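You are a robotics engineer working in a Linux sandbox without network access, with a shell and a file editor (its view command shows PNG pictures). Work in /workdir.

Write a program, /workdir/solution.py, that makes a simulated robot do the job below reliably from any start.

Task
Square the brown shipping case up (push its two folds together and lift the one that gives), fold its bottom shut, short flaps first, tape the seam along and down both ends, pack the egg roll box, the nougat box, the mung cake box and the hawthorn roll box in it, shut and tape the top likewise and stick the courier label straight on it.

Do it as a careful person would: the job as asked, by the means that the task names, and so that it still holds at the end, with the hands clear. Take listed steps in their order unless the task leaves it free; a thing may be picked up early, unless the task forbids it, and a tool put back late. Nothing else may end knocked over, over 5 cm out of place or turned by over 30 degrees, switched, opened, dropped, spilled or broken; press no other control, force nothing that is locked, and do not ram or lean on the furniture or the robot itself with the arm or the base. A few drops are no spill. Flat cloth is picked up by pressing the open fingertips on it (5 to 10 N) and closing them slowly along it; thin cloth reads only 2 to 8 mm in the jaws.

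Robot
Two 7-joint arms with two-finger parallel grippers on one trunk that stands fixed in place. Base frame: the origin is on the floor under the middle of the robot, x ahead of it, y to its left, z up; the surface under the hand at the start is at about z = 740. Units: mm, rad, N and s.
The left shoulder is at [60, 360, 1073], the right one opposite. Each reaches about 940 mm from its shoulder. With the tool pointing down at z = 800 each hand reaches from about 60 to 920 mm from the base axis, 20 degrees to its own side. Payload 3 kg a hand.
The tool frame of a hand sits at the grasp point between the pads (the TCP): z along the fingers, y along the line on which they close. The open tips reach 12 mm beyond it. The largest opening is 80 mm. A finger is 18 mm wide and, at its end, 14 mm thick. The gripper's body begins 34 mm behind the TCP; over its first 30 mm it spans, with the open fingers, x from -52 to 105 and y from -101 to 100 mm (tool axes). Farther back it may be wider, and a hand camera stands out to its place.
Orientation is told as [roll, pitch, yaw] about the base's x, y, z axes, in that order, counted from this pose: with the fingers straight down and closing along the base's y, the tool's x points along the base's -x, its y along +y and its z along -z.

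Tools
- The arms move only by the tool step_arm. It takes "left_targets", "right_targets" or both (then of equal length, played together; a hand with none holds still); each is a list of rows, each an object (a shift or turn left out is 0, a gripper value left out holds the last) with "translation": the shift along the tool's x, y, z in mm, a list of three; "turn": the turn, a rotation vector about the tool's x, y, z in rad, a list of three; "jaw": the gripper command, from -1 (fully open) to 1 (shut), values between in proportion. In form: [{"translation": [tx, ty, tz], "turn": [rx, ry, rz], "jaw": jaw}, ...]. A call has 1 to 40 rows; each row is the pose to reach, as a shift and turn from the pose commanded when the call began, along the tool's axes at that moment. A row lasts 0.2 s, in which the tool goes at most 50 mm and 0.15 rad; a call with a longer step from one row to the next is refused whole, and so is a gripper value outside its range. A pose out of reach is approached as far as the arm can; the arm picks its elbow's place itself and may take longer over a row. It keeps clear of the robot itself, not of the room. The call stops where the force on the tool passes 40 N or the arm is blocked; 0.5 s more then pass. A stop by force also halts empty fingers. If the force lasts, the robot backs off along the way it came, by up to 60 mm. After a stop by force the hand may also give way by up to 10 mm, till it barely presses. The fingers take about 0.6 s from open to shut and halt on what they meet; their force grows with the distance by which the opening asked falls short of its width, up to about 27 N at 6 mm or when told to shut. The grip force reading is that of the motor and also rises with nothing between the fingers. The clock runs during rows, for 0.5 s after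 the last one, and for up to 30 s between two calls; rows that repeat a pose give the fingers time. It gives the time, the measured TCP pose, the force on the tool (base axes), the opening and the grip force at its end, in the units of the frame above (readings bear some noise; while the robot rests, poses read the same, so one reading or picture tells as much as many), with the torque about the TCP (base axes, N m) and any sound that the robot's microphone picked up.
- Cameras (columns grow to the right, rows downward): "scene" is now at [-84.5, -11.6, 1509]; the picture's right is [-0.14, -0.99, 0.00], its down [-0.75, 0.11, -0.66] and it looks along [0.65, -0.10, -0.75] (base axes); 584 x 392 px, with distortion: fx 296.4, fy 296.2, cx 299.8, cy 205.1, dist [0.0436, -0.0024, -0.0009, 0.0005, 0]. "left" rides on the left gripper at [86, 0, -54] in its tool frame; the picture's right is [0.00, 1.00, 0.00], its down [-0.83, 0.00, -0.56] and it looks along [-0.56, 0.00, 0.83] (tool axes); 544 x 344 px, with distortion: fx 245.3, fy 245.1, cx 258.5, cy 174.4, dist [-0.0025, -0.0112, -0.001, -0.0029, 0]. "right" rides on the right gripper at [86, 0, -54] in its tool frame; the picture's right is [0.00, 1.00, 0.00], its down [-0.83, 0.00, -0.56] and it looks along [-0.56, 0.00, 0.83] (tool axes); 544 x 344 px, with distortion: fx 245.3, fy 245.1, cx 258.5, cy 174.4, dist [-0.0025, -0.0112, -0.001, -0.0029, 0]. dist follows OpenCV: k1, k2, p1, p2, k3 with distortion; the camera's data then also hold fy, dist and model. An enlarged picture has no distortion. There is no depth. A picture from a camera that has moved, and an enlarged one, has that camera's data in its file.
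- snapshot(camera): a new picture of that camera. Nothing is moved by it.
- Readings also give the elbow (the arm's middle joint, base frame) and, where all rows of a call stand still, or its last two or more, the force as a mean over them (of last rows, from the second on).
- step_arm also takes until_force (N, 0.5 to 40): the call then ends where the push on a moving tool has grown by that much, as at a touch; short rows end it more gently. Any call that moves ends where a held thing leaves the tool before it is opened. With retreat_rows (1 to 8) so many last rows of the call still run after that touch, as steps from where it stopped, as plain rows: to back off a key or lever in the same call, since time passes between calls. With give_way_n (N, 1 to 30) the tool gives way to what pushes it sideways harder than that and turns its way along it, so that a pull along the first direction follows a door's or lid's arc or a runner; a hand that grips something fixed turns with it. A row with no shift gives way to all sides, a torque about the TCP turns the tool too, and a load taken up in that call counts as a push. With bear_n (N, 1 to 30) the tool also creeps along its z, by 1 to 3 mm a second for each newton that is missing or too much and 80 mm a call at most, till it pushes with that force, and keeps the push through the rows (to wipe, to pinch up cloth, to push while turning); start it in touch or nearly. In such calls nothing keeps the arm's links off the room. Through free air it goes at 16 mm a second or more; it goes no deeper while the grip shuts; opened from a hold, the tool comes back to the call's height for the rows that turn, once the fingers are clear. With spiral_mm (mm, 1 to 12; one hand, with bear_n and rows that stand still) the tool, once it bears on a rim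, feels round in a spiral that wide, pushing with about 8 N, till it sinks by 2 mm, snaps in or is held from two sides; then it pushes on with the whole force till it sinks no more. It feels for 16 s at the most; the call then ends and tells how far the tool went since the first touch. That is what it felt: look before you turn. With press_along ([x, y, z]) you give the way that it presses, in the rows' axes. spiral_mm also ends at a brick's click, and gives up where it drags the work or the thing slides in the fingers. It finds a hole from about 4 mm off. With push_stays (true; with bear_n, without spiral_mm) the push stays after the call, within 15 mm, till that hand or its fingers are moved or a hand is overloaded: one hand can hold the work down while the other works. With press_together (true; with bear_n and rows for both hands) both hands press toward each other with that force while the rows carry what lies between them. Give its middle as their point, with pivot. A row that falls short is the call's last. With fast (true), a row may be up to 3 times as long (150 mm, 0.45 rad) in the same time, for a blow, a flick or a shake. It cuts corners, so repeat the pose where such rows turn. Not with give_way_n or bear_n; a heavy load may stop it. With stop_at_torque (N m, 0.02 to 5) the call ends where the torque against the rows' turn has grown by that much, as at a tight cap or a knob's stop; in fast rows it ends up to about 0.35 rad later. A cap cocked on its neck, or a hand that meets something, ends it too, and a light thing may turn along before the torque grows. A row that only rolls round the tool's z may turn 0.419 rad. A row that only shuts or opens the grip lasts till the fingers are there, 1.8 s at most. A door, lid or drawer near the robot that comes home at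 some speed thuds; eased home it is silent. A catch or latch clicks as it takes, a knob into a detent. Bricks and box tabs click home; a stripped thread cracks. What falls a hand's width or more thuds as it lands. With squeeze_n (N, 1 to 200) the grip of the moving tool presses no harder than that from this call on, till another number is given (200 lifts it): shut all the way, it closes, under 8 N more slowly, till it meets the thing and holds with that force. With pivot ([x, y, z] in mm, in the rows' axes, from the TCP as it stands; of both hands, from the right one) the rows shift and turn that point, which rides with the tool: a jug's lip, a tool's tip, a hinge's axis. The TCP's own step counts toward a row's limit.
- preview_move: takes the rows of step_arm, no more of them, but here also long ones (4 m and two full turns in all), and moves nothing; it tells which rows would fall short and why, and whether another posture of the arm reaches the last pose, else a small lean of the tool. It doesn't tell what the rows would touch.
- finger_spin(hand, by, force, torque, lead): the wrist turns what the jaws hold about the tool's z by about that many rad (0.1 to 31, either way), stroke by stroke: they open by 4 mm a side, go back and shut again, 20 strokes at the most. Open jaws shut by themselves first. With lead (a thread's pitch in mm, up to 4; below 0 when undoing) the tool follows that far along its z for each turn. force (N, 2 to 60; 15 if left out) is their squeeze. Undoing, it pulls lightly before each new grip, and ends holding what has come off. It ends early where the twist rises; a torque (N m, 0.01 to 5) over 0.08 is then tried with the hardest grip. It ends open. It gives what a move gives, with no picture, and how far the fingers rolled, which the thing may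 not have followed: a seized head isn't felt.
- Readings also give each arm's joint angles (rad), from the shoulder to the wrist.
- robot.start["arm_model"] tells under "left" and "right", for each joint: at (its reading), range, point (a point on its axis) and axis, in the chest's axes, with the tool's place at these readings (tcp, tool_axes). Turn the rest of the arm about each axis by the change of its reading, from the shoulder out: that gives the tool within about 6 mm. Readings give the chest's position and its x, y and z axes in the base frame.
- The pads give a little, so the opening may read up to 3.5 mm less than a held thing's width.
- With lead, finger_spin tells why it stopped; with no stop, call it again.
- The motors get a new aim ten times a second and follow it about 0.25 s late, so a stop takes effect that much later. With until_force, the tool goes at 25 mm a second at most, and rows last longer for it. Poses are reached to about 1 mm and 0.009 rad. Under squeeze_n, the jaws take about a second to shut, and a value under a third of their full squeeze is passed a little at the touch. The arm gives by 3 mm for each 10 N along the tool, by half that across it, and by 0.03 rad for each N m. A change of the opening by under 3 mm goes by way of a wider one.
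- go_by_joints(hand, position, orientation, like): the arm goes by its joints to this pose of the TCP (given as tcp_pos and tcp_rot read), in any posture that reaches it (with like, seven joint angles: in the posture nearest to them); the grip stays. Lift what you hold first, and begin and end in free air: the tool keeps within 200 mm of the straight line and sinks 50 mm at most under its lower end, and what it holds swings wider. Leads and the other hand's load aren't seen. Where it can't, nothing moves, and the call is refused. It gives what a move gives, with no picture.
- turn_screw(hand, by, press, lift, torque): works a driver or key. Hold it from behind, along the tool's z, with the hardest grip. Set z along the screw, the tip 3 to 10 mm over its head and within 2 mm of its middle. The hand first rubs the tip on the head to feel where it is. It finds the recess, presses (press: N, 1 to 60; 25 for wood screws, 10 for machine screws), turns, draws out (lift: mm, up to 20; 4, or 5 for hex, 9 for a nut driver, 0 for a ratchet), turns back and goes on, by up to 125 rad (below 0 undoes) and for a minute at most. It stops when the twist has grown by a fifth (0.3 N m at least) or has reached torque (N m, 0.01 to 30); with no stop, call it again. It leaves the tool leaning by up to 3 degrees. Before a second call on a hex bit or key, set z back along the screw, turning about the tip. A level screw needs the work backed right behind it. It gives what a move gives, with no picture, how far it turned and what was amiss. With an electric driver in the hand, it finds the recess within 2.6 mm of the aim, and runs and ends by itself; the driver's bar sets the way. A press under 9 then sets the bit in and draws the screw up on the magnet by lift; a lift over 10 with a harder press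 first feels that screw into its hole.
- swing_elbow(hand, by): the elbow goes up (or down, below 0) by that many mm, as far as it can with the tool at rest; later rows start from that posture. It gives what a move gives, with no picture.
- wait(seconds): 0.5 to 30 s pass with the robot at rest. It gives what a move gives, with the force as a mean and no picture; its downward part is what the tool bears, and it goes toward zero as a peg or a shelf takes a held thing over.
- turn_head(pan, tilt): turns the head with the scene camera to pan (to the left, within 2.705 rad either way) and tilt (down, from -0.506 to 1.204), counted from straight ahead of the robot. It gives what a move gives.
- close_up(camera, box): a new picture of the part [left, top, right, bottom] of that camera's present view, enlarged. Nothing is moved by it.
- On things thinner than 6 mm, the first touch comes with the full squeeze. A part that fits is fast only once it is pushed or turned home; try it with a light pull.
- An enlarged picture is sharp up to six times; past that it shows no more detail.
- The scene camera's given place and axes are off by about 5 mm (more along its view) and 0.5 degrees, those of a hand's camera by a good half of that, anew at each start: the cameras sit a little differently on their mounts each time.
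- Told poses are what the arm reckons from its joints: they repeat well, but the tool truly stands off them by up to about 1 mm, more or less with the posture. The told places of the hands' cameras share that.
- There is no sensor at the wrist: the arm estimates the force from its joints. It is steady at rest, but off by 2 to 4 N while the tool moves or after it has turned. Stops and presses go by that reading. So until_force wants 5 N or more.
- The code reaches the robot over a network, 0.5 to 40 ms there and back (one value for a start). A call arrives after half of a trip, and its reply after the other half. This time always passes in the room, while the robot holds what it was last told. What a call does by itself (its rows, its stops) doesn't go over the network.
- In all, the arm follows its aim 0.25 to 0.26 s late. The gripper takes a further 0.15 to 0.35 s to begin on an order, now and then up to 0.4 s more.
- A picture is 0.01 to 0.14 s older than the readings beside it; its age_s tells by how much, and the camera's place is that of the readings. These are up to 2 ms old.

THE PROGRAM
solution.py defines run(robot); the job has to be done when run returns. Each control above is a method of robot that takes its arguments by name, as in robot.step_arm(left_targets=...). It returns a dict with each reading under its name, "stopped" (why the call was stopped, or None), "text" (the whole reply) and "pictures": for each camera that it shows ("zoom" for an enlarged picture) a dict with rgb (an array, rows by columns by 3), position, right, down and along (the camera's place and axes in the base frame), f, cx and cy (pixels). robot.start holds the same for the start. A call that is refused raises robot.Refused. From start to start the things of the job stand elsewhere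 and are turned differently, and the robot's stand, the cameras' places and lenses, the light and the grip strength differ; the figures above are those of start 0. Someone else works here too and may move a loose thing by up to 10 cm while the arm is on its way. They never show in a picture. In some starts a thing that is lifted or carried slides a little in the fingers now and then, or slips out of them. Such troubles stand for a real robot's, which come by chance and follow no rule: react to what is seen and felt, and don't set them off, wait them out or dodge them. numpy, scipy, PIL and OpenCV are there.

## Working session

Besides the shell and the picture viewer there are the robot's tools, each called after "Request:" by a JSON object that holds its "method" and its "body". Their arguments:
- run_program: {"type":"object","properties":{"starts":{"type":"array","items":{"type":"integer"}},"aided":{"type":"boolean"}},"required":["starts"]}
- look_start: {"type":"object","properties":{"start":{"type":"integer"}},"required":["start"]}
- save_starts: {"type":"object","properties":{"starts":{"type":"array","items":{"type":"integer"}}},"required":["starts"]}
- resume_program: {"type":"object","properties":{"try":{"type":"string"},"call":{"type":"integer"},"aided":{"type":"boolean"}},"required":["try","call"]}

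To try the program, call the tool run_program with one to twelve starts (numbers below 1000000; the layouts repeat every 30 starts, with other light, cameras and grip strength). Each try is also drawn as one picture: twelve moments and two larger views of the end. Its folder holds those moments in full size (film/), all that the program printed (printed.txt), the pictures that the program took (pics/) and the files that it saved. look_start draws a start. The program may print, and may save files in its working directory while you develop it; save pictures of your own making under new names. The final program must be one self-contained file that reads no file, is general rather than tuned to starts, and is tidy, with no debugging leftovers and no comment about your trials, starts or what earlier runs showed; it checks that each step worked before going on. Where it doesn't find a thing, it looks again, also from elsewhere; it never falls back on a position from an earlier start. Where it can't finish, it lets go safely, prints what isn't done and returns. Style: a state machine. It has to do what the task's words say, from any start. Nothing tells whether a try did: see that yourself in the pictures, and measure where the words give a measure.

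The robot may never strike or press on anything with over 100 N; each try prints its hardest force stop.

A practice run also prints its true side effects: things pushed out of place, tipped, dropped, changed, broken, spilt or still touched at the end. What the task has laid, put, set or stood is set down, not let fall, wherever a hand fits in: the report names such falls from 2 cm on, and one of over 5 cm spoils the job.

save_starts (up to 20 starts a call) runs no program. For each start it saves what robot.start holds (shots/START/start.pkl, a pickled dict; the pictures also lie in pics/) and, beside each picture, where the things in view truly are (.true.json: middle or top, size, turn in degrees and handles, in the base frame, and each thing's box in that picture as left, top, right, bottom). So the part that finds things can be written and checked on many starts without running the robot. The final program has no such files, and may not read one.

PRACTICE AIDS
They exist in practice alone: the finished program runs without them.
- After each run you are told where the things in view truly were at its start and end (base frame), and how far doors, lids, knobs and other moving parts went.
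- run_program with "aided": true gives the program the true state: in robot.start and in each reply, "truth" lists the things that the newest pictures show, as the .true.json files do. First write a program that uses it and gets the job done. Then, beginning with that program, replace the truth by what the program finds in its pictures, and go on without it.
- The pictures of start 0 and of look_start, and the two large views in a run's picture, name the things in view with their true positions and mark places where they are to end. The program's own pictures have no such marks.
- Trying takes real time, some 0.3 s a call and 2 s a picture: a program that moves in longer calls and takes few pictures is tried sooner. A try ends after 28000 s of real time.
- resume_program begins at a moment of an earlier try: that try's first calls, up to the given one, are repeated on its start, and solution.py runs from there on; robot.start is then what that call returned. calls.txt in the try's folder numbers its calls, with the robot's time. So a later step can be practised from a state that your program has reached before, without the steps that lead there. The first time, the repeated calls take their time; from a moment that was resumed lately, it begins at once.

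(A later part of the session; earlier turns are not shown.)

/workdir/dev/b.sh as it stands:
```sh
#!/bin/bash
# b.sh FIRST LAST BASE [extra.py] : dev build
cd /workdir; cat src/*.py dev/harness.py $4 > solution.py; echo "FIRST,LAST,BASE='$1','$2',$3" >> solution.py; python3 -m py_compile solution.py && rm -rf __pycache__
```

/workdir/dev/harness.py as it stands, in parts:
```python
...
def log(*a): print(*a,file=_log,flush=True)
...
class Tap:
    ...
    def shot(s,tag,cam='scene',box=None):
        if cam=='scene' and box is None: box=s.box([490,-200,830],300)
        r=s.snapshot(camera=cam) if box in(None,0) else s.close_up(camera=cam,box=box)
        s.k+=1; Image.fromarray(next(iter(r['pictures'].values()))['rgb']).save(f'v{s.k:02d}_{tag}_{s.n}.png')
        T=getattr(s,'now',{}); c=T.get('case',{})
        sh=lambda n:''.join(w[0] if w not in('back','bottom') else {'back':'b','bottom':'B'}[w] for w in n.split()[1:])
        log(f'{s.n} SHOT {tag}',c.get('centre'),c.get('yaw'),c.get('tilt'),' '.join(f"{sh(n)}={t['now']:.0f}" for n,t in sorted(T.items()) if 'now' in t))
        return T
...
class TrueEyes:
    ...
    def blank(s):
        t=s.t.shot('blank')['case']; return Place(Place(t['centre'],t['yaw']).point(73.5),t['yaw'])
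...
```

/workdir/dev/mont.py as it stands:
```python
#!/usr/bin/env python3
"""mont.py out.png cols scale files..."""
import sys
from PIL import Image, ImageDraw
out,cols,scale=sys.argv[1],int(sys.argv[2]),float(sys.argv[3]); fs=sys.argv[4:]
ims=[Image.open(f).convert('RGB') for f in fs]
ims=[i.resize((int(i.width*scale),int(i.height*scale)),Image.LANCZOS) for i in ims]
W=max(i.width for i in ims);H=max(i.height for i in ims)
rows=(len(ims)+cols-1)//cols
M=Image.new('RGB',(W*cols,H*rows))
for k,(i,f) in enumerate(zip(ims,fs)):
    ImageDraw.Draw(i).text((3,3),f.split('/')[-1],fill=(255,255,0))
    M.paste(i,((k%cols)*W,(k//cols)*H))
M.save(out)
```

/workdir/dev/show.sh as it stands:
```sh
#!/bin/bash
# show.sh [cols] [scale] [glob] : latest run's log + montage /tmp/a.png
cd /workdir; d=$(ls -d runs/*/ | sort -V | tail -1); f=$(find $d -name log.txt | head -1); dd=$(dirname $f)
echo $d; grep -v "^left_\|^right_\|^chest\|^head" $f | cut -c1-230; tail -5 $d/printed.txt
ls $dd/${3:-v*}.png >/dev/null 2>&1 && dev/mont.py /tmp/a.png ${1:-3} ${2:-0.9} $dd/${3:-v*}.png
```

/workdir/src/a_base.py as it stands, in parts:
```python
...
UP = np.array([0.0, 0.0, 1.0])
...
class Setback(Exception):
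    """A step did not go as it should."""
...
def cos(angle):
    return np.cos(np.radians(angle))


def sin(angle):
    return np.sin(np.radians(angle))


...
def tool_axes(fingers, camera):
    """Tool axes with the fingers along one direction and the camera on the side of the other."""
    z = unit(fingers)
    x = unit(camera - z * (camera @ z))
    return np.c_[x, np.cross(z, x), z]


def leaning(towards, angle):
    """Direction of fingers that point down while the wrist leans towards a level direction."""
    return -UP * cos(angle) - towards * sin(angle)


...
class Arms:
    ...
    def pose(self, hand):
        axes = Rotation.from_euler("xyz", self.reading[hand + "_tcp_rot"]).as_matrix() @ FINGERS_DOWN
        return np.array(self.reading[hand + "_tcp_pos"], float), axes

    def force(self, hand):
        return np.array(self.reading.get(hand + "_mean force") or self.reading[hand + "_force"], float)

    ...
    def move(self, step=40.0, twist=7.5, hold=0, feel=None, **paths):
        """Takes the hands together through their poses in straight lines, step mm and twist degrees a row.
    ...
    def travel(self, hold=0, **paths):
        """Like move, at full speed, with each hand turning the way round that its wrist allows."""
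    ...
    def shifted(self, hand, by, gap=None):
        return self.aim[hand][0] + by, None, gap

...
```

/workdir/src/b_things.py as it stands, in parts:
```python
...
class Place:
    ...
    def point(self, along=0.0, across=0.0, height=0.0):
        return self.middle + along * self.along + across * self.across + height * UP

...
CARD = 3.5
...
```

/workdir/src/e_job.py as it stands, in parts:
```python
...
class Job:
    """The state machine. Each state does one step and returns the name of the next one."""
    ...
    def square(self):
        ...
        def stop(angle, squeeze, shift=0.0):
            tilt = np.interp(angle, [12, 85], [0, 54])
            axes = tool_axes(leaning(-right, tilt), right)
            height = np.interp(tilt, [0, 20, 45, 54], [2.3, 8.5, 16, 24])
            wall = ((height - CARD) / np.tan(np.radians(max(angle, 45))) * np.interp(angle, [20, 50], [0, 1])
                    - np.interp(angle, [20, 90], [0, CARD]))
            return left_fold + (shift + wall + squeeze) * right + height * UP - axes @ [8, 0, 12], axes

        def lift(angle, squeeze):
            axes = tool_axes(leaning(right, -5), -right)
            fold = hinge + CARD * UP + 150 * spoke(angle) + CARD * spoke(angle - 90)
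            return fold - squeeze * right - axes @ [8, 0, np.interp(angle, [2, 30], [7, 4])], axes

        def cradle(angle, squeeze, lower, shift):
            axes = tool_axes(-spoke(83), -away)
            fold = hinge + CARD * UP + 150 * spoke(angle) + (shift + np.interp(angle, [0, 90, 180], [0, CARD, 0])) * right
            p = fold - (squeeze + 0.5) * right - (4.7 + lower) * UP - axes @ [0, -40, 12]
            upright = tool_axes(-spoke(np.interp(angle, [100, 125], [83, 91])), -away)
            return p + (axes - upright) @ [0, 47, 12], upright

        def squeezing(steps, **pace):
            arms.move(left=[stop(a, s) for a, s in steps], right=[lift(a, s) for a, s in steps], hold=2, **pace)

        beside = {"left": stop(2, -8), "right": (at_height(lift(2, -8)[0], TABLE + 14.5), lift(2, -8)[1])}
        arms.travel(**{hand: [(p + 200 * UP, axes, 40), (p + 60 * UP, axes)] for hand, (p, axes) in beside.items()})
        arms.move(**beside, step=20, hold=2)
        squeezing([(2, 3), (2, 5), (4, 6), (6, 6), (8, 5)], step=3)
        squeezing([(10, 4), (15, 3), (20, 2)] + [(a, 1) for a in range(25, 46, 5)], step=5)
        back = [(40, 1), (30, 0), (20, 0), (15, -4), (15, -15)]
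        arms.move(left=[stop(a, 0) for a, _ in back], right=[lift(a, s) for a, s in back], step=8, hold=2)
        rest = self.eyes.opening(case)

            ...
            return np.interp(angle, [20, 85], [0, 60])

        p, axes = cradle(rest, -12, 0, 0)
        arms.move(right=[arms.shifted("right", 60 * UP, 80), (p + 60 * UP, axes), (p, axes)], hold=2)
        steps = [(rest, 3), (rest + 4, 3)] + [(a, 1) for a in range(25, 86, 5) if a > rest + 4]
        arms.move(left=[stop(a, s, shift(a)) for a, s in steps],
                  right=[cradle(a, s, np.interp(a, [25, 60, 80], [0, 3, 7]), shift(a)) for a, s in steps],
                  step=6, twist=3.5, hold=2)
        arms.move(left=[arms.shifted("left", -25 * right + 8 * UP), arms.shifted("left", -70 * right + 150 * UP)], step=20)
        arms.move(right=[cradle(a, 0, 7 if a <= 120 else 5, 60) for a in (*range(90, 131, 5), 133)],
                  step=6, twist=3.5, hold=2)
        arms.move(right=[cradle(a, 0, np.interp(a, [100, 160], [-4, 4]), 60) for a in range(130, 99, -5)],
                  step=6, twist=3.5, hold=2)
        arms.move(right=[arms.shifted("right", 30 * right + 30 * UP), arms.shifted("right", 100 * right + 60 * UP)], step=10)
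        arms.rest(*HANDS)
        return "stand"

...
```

```bash
cd /workdir && grep "^32" runs/045_start0/log.txt; cat runs/045_start0/calls.txt | tail -8 | cut -c1-300; cat dev/square_v1.py; ls runs/045_start0/film; grep -n "down\|t8\|t45" runs/020_start0/log.txt | head
```

```text
32 square L[466.1 -73.9 755. ] F[ 2. 1. -1.] g40 q[ 0. 0.9 0.6 2.1 -0.9 0.2 -3.4] R[ 478. -449.3 852. ] F[ 2. 3. -4.] g40 q[-0.5 0.1 0.3 2.6 -0.3 0.4 1.6]  STOP stopped in row 22 (right hand): the force on the tool passed its limit at 44 N (the readings are fro
26 40.0 s go_by_joints
27 40.0 s close_up
28 44.7 s step_arm
29 49.2 s step_arm
30 50.7 s step_arm
31 53.9 s step_arm
32 58.8 s step_arm
33 58.9 s close_up
def run(robot):
    g=Rig(robot); V=[470,-200,800]
    T=g.zoom('s',V,260)
    O,e,f=cframe(T); O=O-1.5*e; A=O-110*e; B=O+110*e; C=O+260*e
    def left(t,sq,sh):
        tl=np.interp(t,[12,85],[0,54]); R=tilt(e,tl)
        h=np.interp(tl,[0,20,45,54],[2.3,8.5,16,24])
        corner=A+sh*e+h*Z+e*(h-3.5)/np.tan(rad(max(t,45)))*np.interp(t,[20,50],[0,1])-e*np.interp(t,[20,90],[0,3.5])
        return (corner-R@[8,0,12]+sq*e,R)
    RR=tilt(-e,-5)
    def right(t,sq): return (B+3.5*Z+150*arc(e,t)+3.5*arc(e,t-90)-sq*e-RR@[8,0,np.interp(t,[2,30],[7,4])],RR)
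    l=left(2,-8,0); r=right(2,-8); r=(np.r_[r[0][:2],754.5],RR)
    g.move(left=[(l[0]+80*Z,l[1],40),l],right=[(r[0]+80*Z,RR,40),r],hold=2); g.state('down')
    L=[(2,3),(2,5),(4,6),(6,6),(8,5)]
    g.move(left=[left(t,s,0) for t,s in L],right=[right(t,s) for t,s in L],step=3,hold=2); g.zoom('t8',V,260)
    L=[(10,4),(15,3),(20,2),(25,1),(30,1),(35,1),(40,1),(45,1)]
    g.move(left=[left(t,s,0) for t,s in L],right=[right(t,s) for t,s in L],step=5,hold=2); g.zoom('t45',V,260)
    L=[(40,1),(30,0),(20,0),(15,-4),(15,-15)]
    g.move(left=[left(t,0,0) for t,s in L],right=[right(t,s) for t,s in L],step=8,hold=2); T=g.zoom('rest',V,260)
    t0=T['case left wall']['now']
    tip=np.array([0,-40,12.]); tin=np.array([0,47,12.])
    def cradle(t,sq,dn,sh):
        Q=frame(-arc(e,83),-f)      # tool y points left (-e)
        Cc=B+sh*e+3.5*Z+150*arc(e,t)+np.interp(t,[0,90,180],[0,3.5,0])*e
        p=Cc-sq*e-(4.7+dn)*Z-.5*e-Q@tip
        Q2=frame(-arc(e,np.interp(t,[100,125],[83,91])),-f)
        return p+Q@tin-Q2@tin,Q2
    c=cradle(t0,-12,0,0)
    g.move(right=[(g.p['right']+60*Z,RR,80),(c[0]+60*Z,c[1]),c],hold=2); g.zoom('cradle',V,260)
    sh=lambda t:np.interp(t,[20,85],[0,125])
    def seq(L,tag,both=True):
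        g.move(left=[left(t,s,sh(t)) for t,s,d in L] if both else None,right=[cradle(t,s,d,sh(t)) for t,s,d in L],step=6,turn=.06,hold=2); return g.zoom(tag,V,260)
    seq([(t0,3,0),(t0+4,3,0),(20,2,0)]+[(t,1,np.interp(t,[25,60],[0,3])) for t in range(25,61,5)],'t60')
    seq([(t,1,np.interp(t,[65,80],[4,7])) for t in range(65,86,5)],'t85')
    g.move(left=[(g.p['left']-30*e,None),(g.p['left']-120*e+150*Z,None),([450,200,1000],R0)],step=20); g.zoom('leftoff',V,260)
    seq([(t,0,7) for t in range(90,121,5)],'t120',False)
    seq([(t,0,5) for t in range(125,171,5)],'t170',False)
    seq([(t,0,np.interp(t,[100,160],[-4,4])) for t in range(160,99,-5)],'back',False)
    g.move(right=[(g.p['right']+30*e+30*Z,None),(g.p['right']+100*e+60*Z,None)],step=10,hold=5); T=g.zoom('rel',V,260)
00_0s.png
01_6s.png
02_11s.png
03_18s.png
04_24s.png
05_24s.png
06_29s.png
07_35s.png
08_45s.png
09_51s.png
10_59s.png
11_59s.png
3:#3 down L [464.9 -16.5 754.5] F[-0.9 -1.6  2.9] g40.0 R [ 471.9 -418.4  754.2] F[ 5.2  2.9 -3.5] g40.0
4:#5 t8 L [466.7 -23.8 754.4] F[-1.9 13.3  7.7] g40.0 R [ 472.  -409.8  767.9] F[  2.7 -12.5  -3.4] g40.0
6:#7 t45 L [465.8 -21.  756.1] F[-2.4  9.4  1.5] g40.0 R [ 472.3 -370.8  854. ] F[ 3.4 -7.1  2.6] g40.0
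14:#15 t85 L [ 469.2 -134.9  760.6] F[ 1.  13.4 -1.1] g40.0 R [ 474.3 -356.9  908.2] F[ 0.3 -7.6 21.6] g79.9
```

View /workdir/runs/045_start0/film.png

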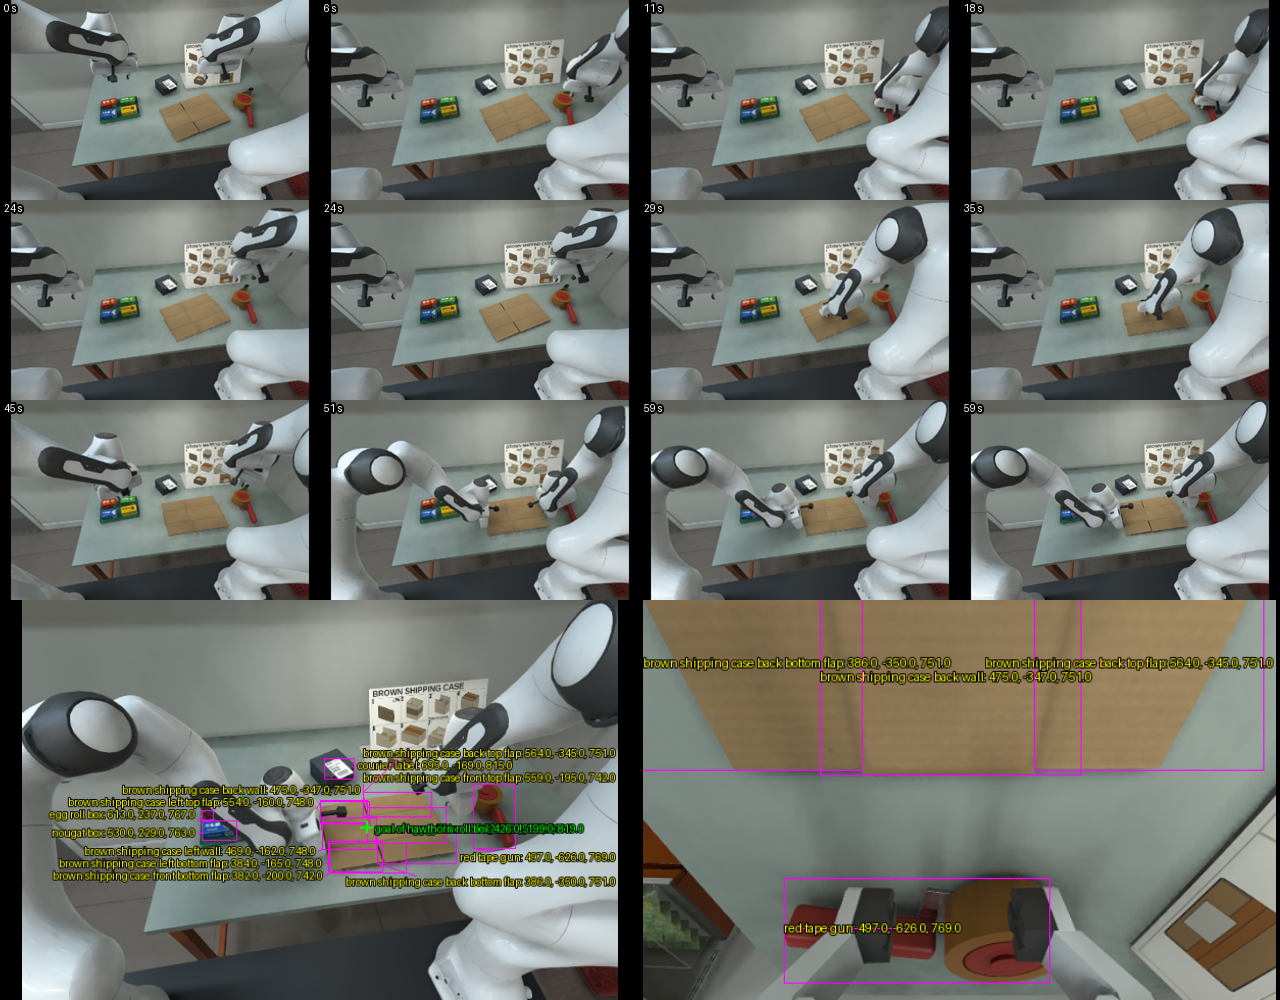

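```bash
cd /workdir; cat > dev/x1.py <<'E'
def trial(self):
    arms=self.arms; first=True
    for tl,h,tr,sq in [(0,2.3,-5,8),(4,3.0,-5,8),(4,4.2,-5,8),(8,4.0,-5,8),(8,5.2,-5,8),(8,4.0,0,8),(8,4.0,-10,8),(4,3.0,-10,8),(0,2.3,-10,8),(8,4.0,-10,5),(12,5.2,-10,8),(0,2.3,0,8)]:
        case=self.eyes.blank(); right=case.along; lf,hinge=case.point(-185),case.point(35)
        spoke=lambda a:right*cos(a)+UP*sin(a)
        def stop(s):
            axes=tool_axes(leaning(-right,tl),right); return lf+s*right+h*UP-axes@[8,0,12],axes
        def lift(a,s):
            axes=tool_axes(leaning(right,tr),-right)
            fold=hinge+CARD*UP+150*spoke(a)+CARD*spoke(a-90)
            return fold-s*right-axes@[8,0,np.interp(a,[2,30],[9,4])],axes
        b={'left':stop(-8),'right':lift(2,-8)}
        if first: arms.travel(**{hand:[(p+200*UP,ax,40),(p+40*UP,ax)] for hand,(p,ax) in b.items()}); first=False
        arms.move(**b,step=20,hold=2)
        st=[(2,3),(2,sq),(4,sq),(6,sq),(8,sq),(11,sq)]
        arms.move(left=[stop(s) for a,s in st],right=[lift(a,s) for a,s in st],step=3,hold=3)
        T=self.tap.shot('t'); log('RES',tl,h,tr,sq,'->',180-T['case back wall']['now'] if 'case back wall' in T else None,T['case']['tilt'],arms.force('left').round(),arms.force('right').round(),arms.pose('left')[0][2],arms.pose('right')[0][2])
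        st=[(6,3),(2,2),(2,-8)]
        arms.move(left=[stop(s) for a,s in st],right=[lift(a,s) for a,s in st],step=5,hold=1)
        arms.move(left=arms.shifted('left',20*UP),right=arms.shifted('right',20*UP))
Job.trial=trial
E
dev/b.sh trial x 27 dev/x1.py
```

```text
(no output)
```

Request:
{"method": "resume_program", "body": {"try": "045_start0", "call": 27, "aided": true}}

```text
start 0: the program ran to its end; ended at 155 s after 76 calls; force stops 0; side effects: none; picture: runs/046_start0/film.png
truly, at the start (base frame, mm): brown shipping case middle [445.0, -214.0, 742.0], turned -74.0 degrees; egg roll box middle [613.0, 237.0, 767.0], turned -82.0 degrees; brown shipping case inside top [402.0, -226.0, 818.0], turned -74.0 degrees; nougat box middle [530.0, 229.0, 763.0], turned -87.0 degrees; mung cake box middle [624.0, 119.0, 765.0], turned -88.0 degrees; hawthorn roll box middle [541.0, 111.0, 766.0], turned -83.0 degrees; courier label middle [695.0, -169.0, 815.0], turned -65.0 degrees; brown shipping case back wall middle [485.0, -358.0, 751.0], turned to 178.0 degrees (shut 90.0, open 0.0); brown shipping case back top flap middle [571.0, -334.0, 751.0], turned to 0.0 degrees (shut 90.0, open 0.0); brown shipping case back bottom flap middle [399.0, -382.0, 751.0], turned to 0.0 degrees (shut 90.0, open 0.0); green order tray middle [577.0, 174.0, 746.0], turned -175.0 degrees; brown shipping case front top flap middle [530.0, -190.0, 742.0], turned to 0.0 degrees (shut 90.0, open 0.0); brown shipping case left wall middle [435.0, -180.0, 748.0], turned to 2.0 degrees (shut 90.0, open 0.0); brown shipping case front bottom flap middle [359.0, -237.0, 742.0], turned to 0.0 degrees (shut 90.0, open 0.0); brown shipping case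 left top flap middle [517.0, -157.0, 748.0], turned to 0.0 degrees (shut 90.0, open 0.0); brown shipping case left bottom flap middle [354.0, -202.0, 748.0], turned to 0.0 degrees (shut 90.0, open 0.0)
truly, at the end (base frame, mm): brown shipping case middle [468.0, -181.0, 742.0], turned -88.0 degrees; egg roll box middle [613.0, 237.0, 767.0], turned -82.0 degrees; brown shipping case inside top [423.0, -183.0, 818.0], turned -88.0 degrees; nougat box middle [530.0, 229.0, 763.0], turned -87.0 degrees; mung cake box middle [624.0, 119.0, 765.0], turned -88.0 degrees; hawthorn roll box middle [541.0, 111.0, 766.0], turned -83.0 degrees; courier label middle [695.0, -169.0, 815.0], turned -65.0 degrees; brown shipping case left wall middle [466.0, -146.0, 748.0], turned to 2.0 degrees (shut 90.0, open 0.0); brown shipping case left top flap middle [551.0, -143.0, 748.0], turned to 0.0 degrees (shut 90.0, open 0.0); brown shipping case left bottom flap middle [381.0, -149.0, 748.0], turned to 0.0 degrees (shut 90.0, open 0.0); brown shipping case back wall middle [473.0, -331.0, 751.0], turned to 178.0 degrees (shut 90.0, open 0.0); brown shipping case back top flap middle [562.0, -328.0, 751.0], turned to 0.0 degrees (shut 90.0, open 0.0); brown shipping case back bottom flap middle [384.0, -334.0, 751.0], turned to 0.0 degrees (shut 90.0, open 0.0); brown shipping case front top flap middle [556.0, -178.0, 742.0], turned to 0.0 degrees (shut 90.0, open 0.0); brown shipping case front bottom flap middle [379.0, -184.0, 742.0], turned to 0.1 degrees (shut 90.0, open 0.0); red tape gun middle [497.0, -626.0, 769.0], turned -12.0 degrees
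truly, parts that move: brown shipping case back wall turns from 90 (shut) to 0 (open) degrees: 178 at the start, 168.8 to 178 on the way, 178 at the end; brown shipping case back top flap turns from 90 (shut) to 0 (open) degrees: 0 at the start, 0 to 0 on the way, 0 at the end; brown shipping case back bottom flap turns from 90 (shut) to 0 (open) degrees: 0 at the start, 0 to 0 on the way, 0 at the end; brown shipping case front top flap turns from 90 (shut) to 0 (open) degrees: 0 at the start, 0 to 0 on the way, 0 at the end; brown shipping case left wall turns from 90 (shut) to 0 (open) degrees: 2 at the start, 2 to 11.2 on the way, 2 at the end; brown shipping case front bottom flap turns from 90 (shut) to 0 (open) degrees: 0 at the start, 0 to 0.1 on the way, 0.1 at the end; brown shipping case left top flap turns from 90 (shut) to 0 (open) degrees: 0 at the start, 0 to 0 on the way, 0 at the end; brown shipping case left bottom flap turns from 90 (shut) to 0 (open) degrees: 0 at the start, 0 to 0 on the way, 0 at the end
```

```bash
cd /workdir && dev/show.sh 3 0.9 | cut -c1-120 | grep  "RES\|blank\|Set\|Err"
```

```text
29 SHOT blank [468.0, -207.0, 742.0] -88.0 0 bBf=0 btf=0 bw=178 fBf=0 ftf=0 lBf=0 lw=2
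RES 0 2.3 -5 8 -> 11.099999999999994 0 [ 1. 25.  5.] [  4. -18.  -3.] 753.7 778.1
37 SHOT blank [469.0, -205.0, 742.0] -88.0 0 bBf=0 btf=0 bw=178 fBf=0 ftf=0 lBf=0 ltf=0 lw=2
RES 4 3.0 -5 8 -> 10.900000000000006 0 [ 1. 25.  5.] [  4. -20.  -1.] 753.7 777.7
43 SHOT blank [469.0, -203.0, 742.0] -88.0 0 bBf=0 btf=0 bw=178 fBf=0 ftf=0 lBf=0 ltf=0 lw=2
RES 4 4.2 -5 8 -> 11.0 0 [ 0. 26.  4.] [  3. -18.  -4.] 755.5 778.2
49 SHOT blank [468.0, -201.0, 742.0] -88.0 0 bBf=0 btf=0 bw=178 fBf=0 ftf=0 lBf=0 ltf=0 lw=2
RES 8 4.0 -5 8 -> 10.800000000000011 0 [ 2. 24.  3.] [  3. -19.  -2.] 754.0 777.7
55 SHOT blank [468.0, -199.0, 742.0] -88.0 0 bBf=0 btf=0 bw=178 fBf=0 ftf=0 lBf=0 ltf=0 lw=2
RES 8 5.2 -5 8 -> 10.800000000000011 0 [ 0. 25.  3.] [  5. -17.  -2.] 754.9 777.6
61 SHOT blank [468.0, -197.0, 742.0] -88.0 0 bBf=0 btf=0 bw=178 fBf=0 ftf=0 lBf=0 ltf=0 lw=2
RES 8 4.0 0 8 -> 11.199999999999989 0 [ 1. 25.  3.] [  3. -18.  -3.] 753.9 777.6
67 SHOT blank [468.0, -195.0, 742.0] -88.0 0 bBf=0 btf=0 bw=178 fBf=0 ftf=0 lBf=0 ltf=0 lw=2
RES 8 4.0 -10 8 -> 10.900000000000006 0 [-0. 24.  4.] [  2. -19.  -2.] 753.7 778.1
73 SHOT blank [468.0, -193.0, 742.0] -88.0 0 bBf=0 btf=0 bw=178 fBf=0 ftf=0 lBf=0 ltf=0 lw=2
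RES 4 3.0 -10 8 -> 10.699999999999989 0 [ 1. 24.  0.] [  3. -18.  -2.] 753.6 778.0
79 SHOT blank [468.0, -190.0, 742.0] -88.0 0 bBf=0 btf=0 bw=178 fBf=0 ftf=0 lBf=0 ltf=0 lw=2
RES 0 2.3 -10 8 -> 10.900000000000006 0 [-1. 28.  5.] [  3. -20.  -2.] 754.1 778.2
85 SHOT blank [468.0, -187.0, 742.0] -88.0 0 bBf=0 btf=0 bw=178 fBf=0 ftf=0 lBf=0 ltf=0 lw=2
RES 8 4.0 -10 5 -> 10.599999999999994 0 [ 2. 17.  0.] [  3. -12.  -2.] 754.1 778.0
91 SHOT blank [468.0, -185.0, 742.0] -88.0 0 bBf=0 btf=0 bw=178 fBf=0 ftf=0 lBf=0 ltf=0 lw=2
RES 12 5.2 -10 8 -> 2.0 3 [ 0. 24.  3.] [  4. -21.  -4.] 754.3 777.2
97 SHOT blank [468.0, -183.0, 742.0] -88.0 0 bBf=0 btf=0 bw=178 fBf=0 ftf=0 lBf=0 ltf=0 lw=2
RES 0 2.3 0 8 -> 11.099999999999994 0 [-0. 24.  5.] [  5. -18.  -3.] 754.4 777.9
```

```bash
cd /workdir; python3 - <<'E'
s=open('src/e_job.py').read()
s=s.replace("tilt = np.interp(angle, [12, 85], [0, 54])","tilt = np.interp(angle, [17, 85], [4, 54])")
s=s.replace("np.interp(angle, [2, 30], [7, 4])], axes","np.interp(angle, [2, 30], [9, 4])], axes")
a=s.index('        beside = {"left": stop(2, -8)'); b=s.index('        arms.move(left=[arms.shifted("left", -25 * right')
s=s[:a]+'''        beside = {"left": stop(2, -10), "right": lift(2, -10)}
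        arms.travel(**{hand: [(p + 200 * UP, axes, 40), (p + 60 * UP, axes)] for hand, (p, axes) in beside.items()})
        arms.move(**beside, step=20, hold=2)
        squeezing([(2, 3), (2, 8), (4, 8), (6, 8), (8, 8), (11, 8)], step=3)
        squeezing([(15, 5), (20, 3), (25, 2), (30, 1)], step=5)
        gave = (arms.force("right") - arms.force("left")) @ right / 2 < 16
        if not gave:
            squeezing([(20, 1), (10, 3), (2, 2), (2, -10)], step=5)
            raise Setback("the fold did not give")
        squeezing([(35, 1), (40, 1), (45, 1)], step=5)
        back = [(40, 1), (30, 0), (20, 0), (15, -4), (15, -15)]
        arms.move(left=[stop(a, 0) for a, _ in back], right=[lift(a, s) for a, s in back], step=8, hold=2)

        def shift(angle):
            return np.interp(angle, [20, 85], [0, 60])

        # The inner finger presses the top wall down a little, which brings the fold to the outer finger's pad.
        p, axes = cradle(9, -12, 5, 0)
        arms.move(right=[arms.shifted("right", 60 * UP, 80), (p + 70 * UP, axes), (p + 25 * UP, axes)])
        arms.move(right=(p, axes), step=8, hold=1)
        steps = [(9, 4), (14, 4), (20, 3)] + [(a, 1) for a in range(25, 86, 5)]
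        arms.move(left=[stop(a, s, shift(a)) for a, s in steps],
                  right=[cradle(a, s, np.interp(a, [65, 80], [5, 7]), shift(a)) for a, s in steps],
                  step=6, twist=3.5, hold=2)
'''+s[b:]
open('src/e_job.py','w').write(s)
E
dev/b.sh square shut_bottom 27
```

```text
(no output)
```

Request:
{"method": "resume_program", "body": {"try": "045_start0", "call": 27, "aided": true}}

```text
start 0: the program ran to its end; ended at 40 s after 2 calls; force stops 0; side effects: none; picture: runs/047_start0/film.png
truly, at the start (base frame, mm): brown shipping case middle [445.0, -214.0, 742.0], turned -74.0 degrees; egg roll box middle [613.0, 237.0, 767.0], turned -82.0 degrees; brown shipping case inside top [402.0, -226.0, 818.0], turned -74.0 degrees; nougat box middle [530.0, 229.0, 763.0], turned -87.0 degrees; mung cake box middle [624.0, 119.0, 765.0], turned -88.0 degrees; hawthorn roll box middle [541.0, 111.0, 766.0], turned -83.0 degrees; courier label middle [695.0, -169.0, 815.0], turned -65.0 degrees; brown shipping case back wall middle [485.0, -358.0, 751.0], turned to 178.0 degrees (shut 90.0, open 0.0); brown shipping case back top flap middle [571.0, -334.0, 751.0], turned to 0.0 degrees (shut 90.0, open 0.0); brown shipping case back bottom flap middle [399.0, -382.0, 751.0], turned to 0.0 degrees (shut 90.0, open 0.0); green order tray middle [577.0, 174.0, 746.0], turned -175.0 degrees; brown shipping case front top flap middle [530.0, -190.0, 742.0], turned to 0.0 degrees (shut 90.0, open 0.0); brown shipping case left wall middle [435.0, -180.0, 748.0], turned to 2.0 degrees (shut 90.0, open 0.0); brown shipping case front bottom flap middle [359.0, -237.0, 742.0], turned to 0.0 degrees (shut 90.0, open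 0.0); brown shipping case left top flap middle [517.0, -157.0, 748.0], turned to 0.0 degrees (shut 90.0, open 0.0); brown shipping case left bottom flap middle [354.0, -202.0, 748.0], turned to 0.0 degrees (shut 90.0, open 0.0)
truly, at the end (base frame, mm): brown shipping case middle [468.0, -207.0, 742.0], turned -88.0 degrees; egg roll box middle [613.0, 237.0, 767.0], turned -82.0 degrees; brown shipping case inside top [424.0, -209.0, 818.0], turned -88.0 degrees; nougat box middle [530.0, 229.0, 763.0], turned -87.0 degrees; mung cake box middle [624.0, 119.0, 765.0], turned -88.0 degrees; hawthorn roll box middle [541.0, 111.0, 766.0], turned -83.0 degrees; courier label middle [695.0, -169.0, 815.0], turned -65.0 degrees; brown shipping case back bottom flap middle [384.0, -360.0, 751.0], turned to 0.0 degrees (shut 90.0, open 0.0); brown shipping case back wall middle [473.0, -357.0, 751.0], turned to 178.0 degrees (shut 90.0, open 0.0); red tape gun middle [497.0, -626.0, 769.0], turned -12.0 degrees; brown shipping case back top flap middle [562.0, -354.0, 751.0], turned to 0.0 degrees (shut 90.0, open 0.0); green order tray middle [577.0, 174.0, 746.0], turned -175.0 degrees; brown shipping case front bottom flap middle [379.0, -210.0, 742.0], turned to 0.1 degrees (shut 90.0, open 0.0); brown shipping case left bottom flap middle [382.0, -175.0, 748.0], turned to 0.0 degrees (shut 90.0, open 0.0); brown shipping case front top flap middle [557.0, -204.0, 742.0], turned to 0.0 degrees (shut 90.0, open 0.0); brown shipping case left wall middle [467.0, -172.0, 748.0], turned to 2.0 degrees (shut 90.0, open 0.0)
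truly, parts that move: brown shipping case back wall turns from 90 (shut) to 0 (open) degrees: 178 at the start, 178 to 178 on the way, 178 at the end; brown shipping case back top flap turns from 90 (shut) to 0 (open) degrees: 0 at the start, 0 to 0 on the way, 0 at the end; brown shipping case back bottom flap turns from 90 (shut) to 0 (open) degrees: 0 at the start, 0 to 0 on the way, 0 at the end; brown shipping case front top flap turns from 90 (shut) to 0 (open) degrees: 0 at the start, 0 to 0 on the way, 0 at the end; brown shipping case left wall turns from 90 (shut) to 0 (open) degrees: 2 at the start, 2 to 2 on the way, 2 at the end; brown shipping case front bottom flap turns from 90 (shut) to 0 (open) degrees: 0 at the start, 0 to 0.1 on the way, 0.1 at the end; brown shipping case left top flap turns from 90 (shut) to 0 (open) degrees: 0 at the start, 0 to 0 on the way, 0 at the end; brown shipping case left bottom flap turns from 90 (shut) to 0 (open) degrees: 0 at the start, 0 to 0 on the way, 0 at the end
```

```bash
cd /workdir && dev/b.sh lay_out turn_over 27
```

```text
(no output)
```

Request:
{"method": "resume_program", "body": {"try": "045_start0", "call": 27, "aided": true}}

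```text
start 0: the program ran to its end; ended at 75 s after 13 calls; force stops 1, the hardest at 40 N; side effects: order right is still touched; order left is still touched; picture: runs/048_start0/film.png
truly, at the start (base frame, mm): brown shipping case middle [445.0, -214.0, 742.0], turned -74.0 degrees; egg roll box middle [613.0, 237.0, 767.0], turned -82.0 degrees; brown shipping case inside top [402.0, -226.0, 818.0], turned -74.0 degrees; nougat box middle [530.0, 229.0, 763.0], turned -87.0 degrees; mung cake box middle [624.0, 119.0, 765.0], turned -88.0 degrees; hawthorn roll box middle [541.0, 111.0, 766.0], turned -83.0 degrees; courier label middle [695.0, -169.0, 815.0], turned -65.0 degrees; brown shipping case back wall middle [485.0, -358.0, 751.0], turned to 178.0 degrees (shut 90.0, open 0.0); brown shipping case back top flap middle [571.0, -334.0, 751.0], turned to 0.0 degrees (shut 90.0, open 0.0); brown shipping case back bottom flap middle [399.0, -382.0, 751.0], turned to 0.0 degrees (shut 90.0, open 0.0); green order tray middle [577.0, 174.0, 746.0], turned -175.0 degrees; brown shipping case front top flap middle [530.0, -190.0, 742.0], turned to 0.0 degrees (shut 90.0, open 0.0); brown shipping case left wall middle [435.0, -180.0, 748.0], turned to 2.0 degrees (shut 90.0, open 0.0); brown shipping case front bottom flap middle [359.0, -237.0, 742.0], turned to 0.0 degrees (shut 90.0, open 0.0); brown shipping case left top flap middle [517.0, -157.0, 748.0], turned to 0.0 degrees (shut 90.0, open 0.0); brown shipping case left bottom flap middle [354.0, -202.0, 748.0], turned to 0.0 degrees (shut 90.0, open 0.0)
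truly, at the end (base frame, mm): brown shipping case middle [470.0, -220.0, 744.0], turned -88.0 degrees; egg roll box middle [613.0, 237.0, 767.0], turned -82.0 degrees; brown shipping case inside top [426.0, -221.0, 821.0], turned -88.0 degrees; nougat box middle [530.0, 229.0, 763.0], turned -87.0 degrees; mung cake box middle [624.0, 119.0, 765.0], turned -88.0 degrees; hawthorn roll box middle [541.0, 111.0, 766.0], turned -83.0 degrees; courier label middle [695.0, -169.0, 815.0], turned -65.0 degrees; brown shipping case back wall middle [475.0, -342.0, 834.0], turned to 144.7 degrees (shut 90.0, open 0.0); brown shipping case left wall middle [469.0, -170.0, 791.0], turned to 35.3 degrees (shut 90.0, open 0.0); brown shipping case right bottom flap middle [391.0, -395.0, 788.0], turned to -0.0 degrees (shut 90.0, open 0.0); brown shipping case back bottom flap middle [386.0, -345.0, 835.0], turned to 0.0 degrees (shut 90.0, open 0.0); brown shipping case back top flap middle [563.0, -340.0, 833.0], turned to 0.0 degrees (shut 90.0, open 0.0); brown shipping case left top flap middle [554.0, -167.0, 790.0], turned to 0.0 degrees (shut 90.0, open 0.0); brown shipping case left bottom flap middle [384.0, -173.0, 792.0], turned to 0.0 degrees (shut 90.0, open 0.0); brown shipping case front top flap middle [559.0, -217.0, 743.0], turned to 0.1 degrees (shut 90.0, open 0.0); brown shipping case front bottom flap middle [381.0, -222.0, 745.0], turned to 0.1 degrees (shut 90.0, open 0.0)
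truly, parts that move: brown shipping case back wall turns from 90 (shut) to 0 (open) degrees: 178 at the start, 134.4 to 178 on the way, 144.7 at the end; brown shipping case back top flap turns from 90 (shut) to 0 (open) degrees: 0 at the start, 0 to 0 on the way, 0 at the end; brown shipping case back bottom flap turns from 90 (shut) to 0 (open) degrees: 0 at the start, 0 to 0 on the way, 0 at the end; brown shipping case front top flap turns from 90 (shut) to 0 (open) degrees: 0 at the start, 0 to 0.1 on the way, 0.1 at the end; brown shipping case left wall turns from 90 (shut) to 0 (open) degrees: 2 at the start, 2 to 45.6 on the way, 35.3 at the end; brown shipping case front bottom flap turns from 90 (shut) to 0 (open) degrees: 0 at the start, 0 to 0.1 on the way, 0.1 at the end; brown shipping case left top flap turns from 90 (shut) to 0 (open) degrees: 0 at the start, 0 to 0 on the way, 0 at the end; brown shipping case left bottom flap turns from 90 (shut) to 0 (open) degrees: 0 at the start, 0 to 0 on the way, 0 at the end
```

```bash
cd /workdir && dev/show.sh 3 0.9 | sed 's/ q\[[^]]*\]//g' | cut -c1-170 | grep -v " rest "
```

```text
runs/048_start0/
== lay_out from call 27
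29 SHOT blank [468.0, -207.0, 742.0] -88.0 0 bBf=0 btf=0 bw=178 fBf=0 ftf=0 lBf=0 rBf=-0
== square from call 29
30 square L[445.5 96.4 990.5] F[ 3. 3. -2.] g40 R[ 457.4 -481.8 991. ] F[ 1. 2. -4.] g40 
31 square L[463. -76.9 814.6] F[ 3. 2. -2.] g40 R[ 477.3 -481.6 815.1] F[ 3. 3. -4.] g40 
32 square L[462.9 -76.6 754.7] F[ 3. 2. -2.] g40 R[ 477. -482.7 754.6] F[ 3. 3. -4.] g40 
33 square L[465.6 -86.2 754.3] F[ 1. 24. 4.] g40 R[ 476.9 -470.4 777.9] F[ 4. -18. -2.] g40 
34 square L[463.8 -83.5 754.5] F[ 2. 9. -2.] g40 R[ 476.6 -455.8 820.7] F[ 4. -3. -3.] g40 
35 square L[464.4 -84. 755.6] F[ 3. 14. -3.] g40 R[ 476.8 -433.8 854.5] F[ 1. -9. 3.] g40 
36 square L[463.7 -86.5 754.7] F[ 4. 0. -2.] g40 R[ 477.6 -483.3 786. ] F[ 3. 4. -5.] g40 
37 square R[ 475.7 -437.2 798.6] F[ 1. 0. -1.] g80 
38 square R[ 475.9 -437.1 773.2] F[ 0. 0. -0.] g80 
39 square L[465.7 -97.6 755. ] F[ 3. 4. -2.] g40 R[ 476.2 -415.6 843.4] F[ 0. -2. -2.] g80  STOP stopped in row 19 (left hand): the force on the tool passed its lim
Traceback (most recent call last):
  File "solution.py", line 776, in run
    log('==',state,'from call',tap.n); state=getattr(job,state)()
                                             ~~~~~~~~~~~~~~~~~~^^
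  File "solution.py", line 484, in square
    arms.move(left=[stop(a, s, shift(a)) for a, s in steps],
    ~~~~~~~~~^^^^^^^^^^^^^^^^^^^^^^^^^^^^^^^^^^^^^^^^^^^^^^^
  File "solution.py", line 150, in move
    return self._play({hand: r + r[-1:] * hold for hand, r in rows.items()}, feel)
           ~~~~~~~~~~^^^^^^^^^^^^^^^^^^^^^^^^^^^^^^^^^^^^^^^^^^^^^^^^^^^^^^^^^^^^^
  File "solution.py", line 213, in _play
    raise Setback(f"a move was cut short ({reply['stopped'] or 'out of reach'})")
<run_path>.Setback: a move was cut short (stopped in row 19 (left hand): the force on the tool passed its limit at 40 N (the readings are from after the stop); the comman

40 SHOT end [470.0, -220.0, 744.0] -88.0 1 bBf=0 btf=0 bw=145 fBf=0 ftf=0 lBf=0 ltf=0 lw=35 rBf=-0
```

```bash
cd /workdir && grep "^3[3-9]" runs/048_start0/log.txt | cut -c1-260; cat dev/kin.py; sed -n 1,30p runs/020_start0/log.txt | cut -c1-200
```

```text
33 square L[465.6 -86.2 754.3] F[ 1. 24. 4.] g40 q[ 0.2 0.8 0.6 2. -0.7 0.5 -3.4] R[ 476.9 -470.4 777.9] F[ 4. -18. -2.] g40 q[-0.4 0.3 0.1 2.6 -0.6 0.2 1.8] 
34 square L[463.8 -83.5 754.5] F[ 2. 9. -2.] g40 q[ 0.2 0.8 0.6 2. -0.8 0.3 -3.4] R[ 476.6 -455.8 820.7] F[ 4. -3. -3.] g40 q[-0.5 0.2 0.2 2.6 -0.4 0.3 1.7] 
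35 square L[464.4 -84. 755.6] F[ 3. 14. -3.] g40 q[ 0. 0.9 0.6 2.1 -0.9 0.1 -3.4] R[ 476.8 -433.8 854.5] F[ 1. -9. 3.] g40 q[-0.5 0.1 0.3 2.7 -0.3 0.4 1.6] 
36 square L[463.7 -86.5 754.7] F[ 4. 0. -2.] g40 q[ 0.2 0.8 0.6 2. -0.8 0.6 -3.3] R[ 477.6 -483.3 786. ] F[ 3. 4. -5.] g40 q[-0.5 0.3 0.1 2.6 -0.5 0.2 1.7] 
37 square R[ 475.7 -437.2 798.6] F[ 1. 0. -1.] g80 q[-0.8 0.3 0.5 2.6 -0.1 0.3 -0.2] 
38 square R[ 475.9 -437.1 773.2] F[ 0. 0. -0.] g80 q[-0.7 0.4 0.4 2.6 -0.2 0.2 -0.1] 
39 square L[465.7 -97.6 755. ] F[ 3. 4. -2.] g40 q[ 0.1 0.9 0.6 2. -0.9 0.3 -3.3] R[ 476.2 -415.6 843.4] F[ 0. -2. -2.] g80 q[-0.9 0.1 0.7 2.6 0.1 0.4 -0.3]  STOP stopped in row 19 (left hand): the force on the tool passed its limit at 40 N (the readings are f
import numpy as np,pickle
from scipy.spatial.transform import Rotation as Rot
_s=pickle.load(open('/workdir/shots/0/start.pkl','rb')); AM=_s['arm_model']; CH=np.array(_s['chest position'])
class Arm:
    def __init__(s,h):
        m=AM[h]; s.at=np.array(m['at']); s.lo,s.hi=np.array(m['range']).T
        s.pt=np.array(m['point'])+CH; s.ax=np.array(m['axis']); s.ax/=np.linalg.norm(s.ax,axis=1)[:,None]
        s.tcp=np.array(m['tcp'])+CH; s.R=Rot.from_matrix(np.array(m['tool_axes']).T).as_matrix()
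    def fk(s,q):
        R=np.eye(3); t=np.zeros(3); P=[];A=[]
        for p,a,d in zip(s.pt,s.ax,q-s.at):
            P.append(R@p+t); A.append(R@a)
            K=np.array([[0,-a[2],a[1]],[a[2],0,-a[0]],[-a[1],a[0],0]]); Q=np.eye(3)+np.sin(d)*K+(1-np.cos(d))*K@K
            t=R@(p-Q@p)+t; R=R@Q
        return R@s.tcp+t,R@s.R,np.array(P),np.array(A)
    def ik(s,p,R,q,n=60,m=.05):
        q=np.array(q,float)
        for i in range(n):
            x,Q,P,A=s.fk(q); e=np.r_[(p-x)/300,Rot.from_matrix(R@Q.T).as_rotvec()]
            if np.abs(e).max()<1e-3: return q,True
            J=np.r_[np.cross(A,x-P).T/300,A.T]
            for _ in range(3):
                d=J.T@np.linalg.solve(J@J.T+1e-3*np.eye(6),e); d*=min(1,.4/np.abs(d).max())
                bad=((q+d>s.hi-m)&(d>0))|((q+d<s.lo+m)&(d<0))
                if not bad.any(): break
                J[:,bad]=0
            q=np.clip(q+d,s.lo+m,s.hi-m)
        return q,False
    def sols(s,p,R,n=30,seed=0):
        r=np.random.default_rng(seed); out=[]
        for i in range(n):
            q,ok=s.ik(np.array(p,float),R,r.uniform(s.lo,s.hi)*[.6,.6,.6,1,.8,1,1])
            if ok: out.append(q)
        return out
    def margin(s,q): return np.minimum(q-s.lo,s.hi-q).min()

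Z=np.array([0,0,1.]); X=np.array([1.,0,0]); Y=np.array([0,1.,0]); rad=np.radians
np.set_printoptions(precision=2,suppress=True,linewidth=200)
def unit(v): v=np.asarray(v,float); return v/np.linalg.norm(v)
def rot(axis,deg): return Rot.from_rotvec(unit(axis)*rad(deg)).as_matrix()
def frame(z,x):
    z=unit(z); x=np.asarray(x,float); x=unit(x-z*(x@z)); return np.c_[x,np.cross(z,x),z]
AL,AR=Arm('left'),Arm('right')
def track(A,poses,q=None,show=True):
    q=A.at.copy() if q is None else np.array(q,float); x,Q,_,_=A.fk(q); out=[]
    for p,R in poses:
        p=np.array(p,float); rv=Rot.from_matrix(Q.T@R).as_rotvec(); n=int(max(1,np.linalg.norm(p-x)/25,np.linalg.norm(rv)/.1)); good=True
        for k in range(1,n+1):
            q,ok=A.ik(x+(p-x)*k/n,Q@Rot.from_rotvec(rv*k/n).as_matrix(),q); good&=ok
        x,Q=p,R; out.append(q); P=A.fk(q)[2]
        if show: print('ok ' if good else 'end' if ok else 'BAD',q,'m%.2f'%A.margin(q),'elbow',P[3].round(),'wrist',P[5].round())
    return out
#2 s L [ 530.6  118.2 1034.3] F[ 0.5 -0.2  0.1] g79.9 R [ 470.9 -215.   961.9] F[ 1.7 -1.7 -1.7] g79.9
     case [468.0, -145.0, 742.0] -89.0 0 bBf=0 btf=0 bw=178 fBf=0 ftf=0 lBf=0 ltf=0 lw=2
#3 down L [464.9 -16.5 754.5] F[-0.9 -1.6  2.9] g40.0 R [ 471.9 -418.4  754.2] F[ 5.2  2.9 -3.5] g40.0
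#5 t8 L [466.7 -23.8 754.4] F[-1.9 13.3  7.7] g40.0 R [ 472.  -409.8  767.9] F[  2.7 -12.5  -3.4] g40.0
     case [470.0, -142.0, 746.0] -89.0 2 bBf=0 btf=0 bw=178 fBf=0 ftf=0 lBf=0 ltf=0 lw=2
#7 t45 L [465.8 -21.  756.1] F[-2.4  9.4  1.5] g40.0 R [ 472.3 -370.8  854. ] F[ 3.4 -7.1  2.6] g40.0
     case [470.0, -144.0, 745.0] -89.0 2 bBf=0 btf=0 bw=134 fBf=0 ftf=0 lBf=0 ltf=0 lw=46 rBf=-0
#9 rest L [466.  -24.3 755.3] F[-0.8 -2.   3.5] g40.0 R [ 472.7 -421.   785. ] F[ 3.3  3.4 -3.1] g40.0
     case [469.0, -144.0, 742.0] -89.0 0 bBf=0 btf=0 bw=165 fBf=0 ftf=0 lBf=0 ltf=0 lw=15 rBf=-0
#11 cradle L [465.5 -24.4 755. ] F[-0.7 -1.2  4.1] g40.0 R [ 471.3 -371.8  795.2] F[ 1.8 -1.1 -1.5] g79.9
     case [469.0, -144.0, 742.0] -89.0 0 bBf=0 btf=0 bw=165 fBf=0 ftf=0 lBf=0 ltf=0 lw=15 rBf=-0
#13 t60 L [467.8 -95.9 757.2] F[-1.2 11.3  1.4] g40.0 R [ 473.3 -370.1  887. ] F[ 0.8 -9.7  9. ] g79.9
     case [472.0, -220.0, 747.0] -89.0 3 bBf=0 btf=0 bw=118 fBf=0 lBf=0 ltf=0 lw=62 rBf=-0 rw=62
#15 t85 L [ 469.2 -134.9  760.6] F[ 1.  13.4 -1.1] g40.0 R [ 474.3 -356.9  908.2] F[ 0.3 -7.6 21.6] g79.9
     case [474.0, -259.0, 751.0] -89.0 5 bBf=0 btf=0 bw=94 fBf=0 lBf=0 ltf=0 lw=86 rBf=-0 rw=86
#17 leftoff L [ 449.8  200.2 1000.4] F[ 0.9 -1.6  0.9] g40.0 R [ 474.3 -357.1  905.4] F[ 0.8 -5.4 15.3] g79.9
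     case [473.0, -252.0, 742.0] -88.0 0 bBf=0 btf=0 bw=102 fBf=0 ftf=0 lBf=0 lw=78 rBf=-0 rw=78
#19 t120 L [ 449.8  200.3 1000.4] F[ 1.4 -0.4  0.8] g40.0 R [ 470.5 -265.7  885.6] F[ 1.6 -0.5  3.9] g79.9
     case [473.0, -272.0, 742.0] -88.0 0 bBf=0 btf=0 bw=58 fBf=0 ftf=0 lBf=0 lw=122 rBf=-0 rw=122
  STOP 20 step_arm stopped in row 15 (right hand): the force on the tool passed its limit at 46 N (the readin
#21 t170 L [ 450.   201.2 1000.3] F[1.5 0.7 0.2] g40.0 R [ 472.9 -223.6  864.9] F[ 1.1 -1.1  2.4] g79.9
     case [476.0, -257.0, 742.0] -87.0 0 bBf=0 btf=0 bw=45 fBf=0 ftf=0 lw=135 rBf=-0 rtf=-0 rw=135
  STOP 22 step_arm stopped in row 5 (right hand): the force on the tool passed its limit at 51 N (the reading
#23 back L [ 449.7  200.8 1000.5] F[ 1.7 -0.4  1.3] g40.0 R [ 476.1 -217.7  864.7] F[ 2.1 -0.2  4. ] g79.9
     case [478.0, -253.0, 742.0] -87.0 0 bBf=0 btf=0 bw=45 fBf=0 ftf=0 lw=135 rBf=-0 rtf=-0 rw=135
#25 rel L [ 449.8  200.4 1000.2] F[1.2 1.1 1.4] g40.0 R [ 477.4 -318.   924. ] F[ 2.2 -2.  -1.6] g79.9
     case [476.0, -247.0, 742.0] -88.0 0 bBf=0 btf=0 bw=93 fBf=0 ftf=0 lBf=0 lw=87 rBf=-0 rw=87
```

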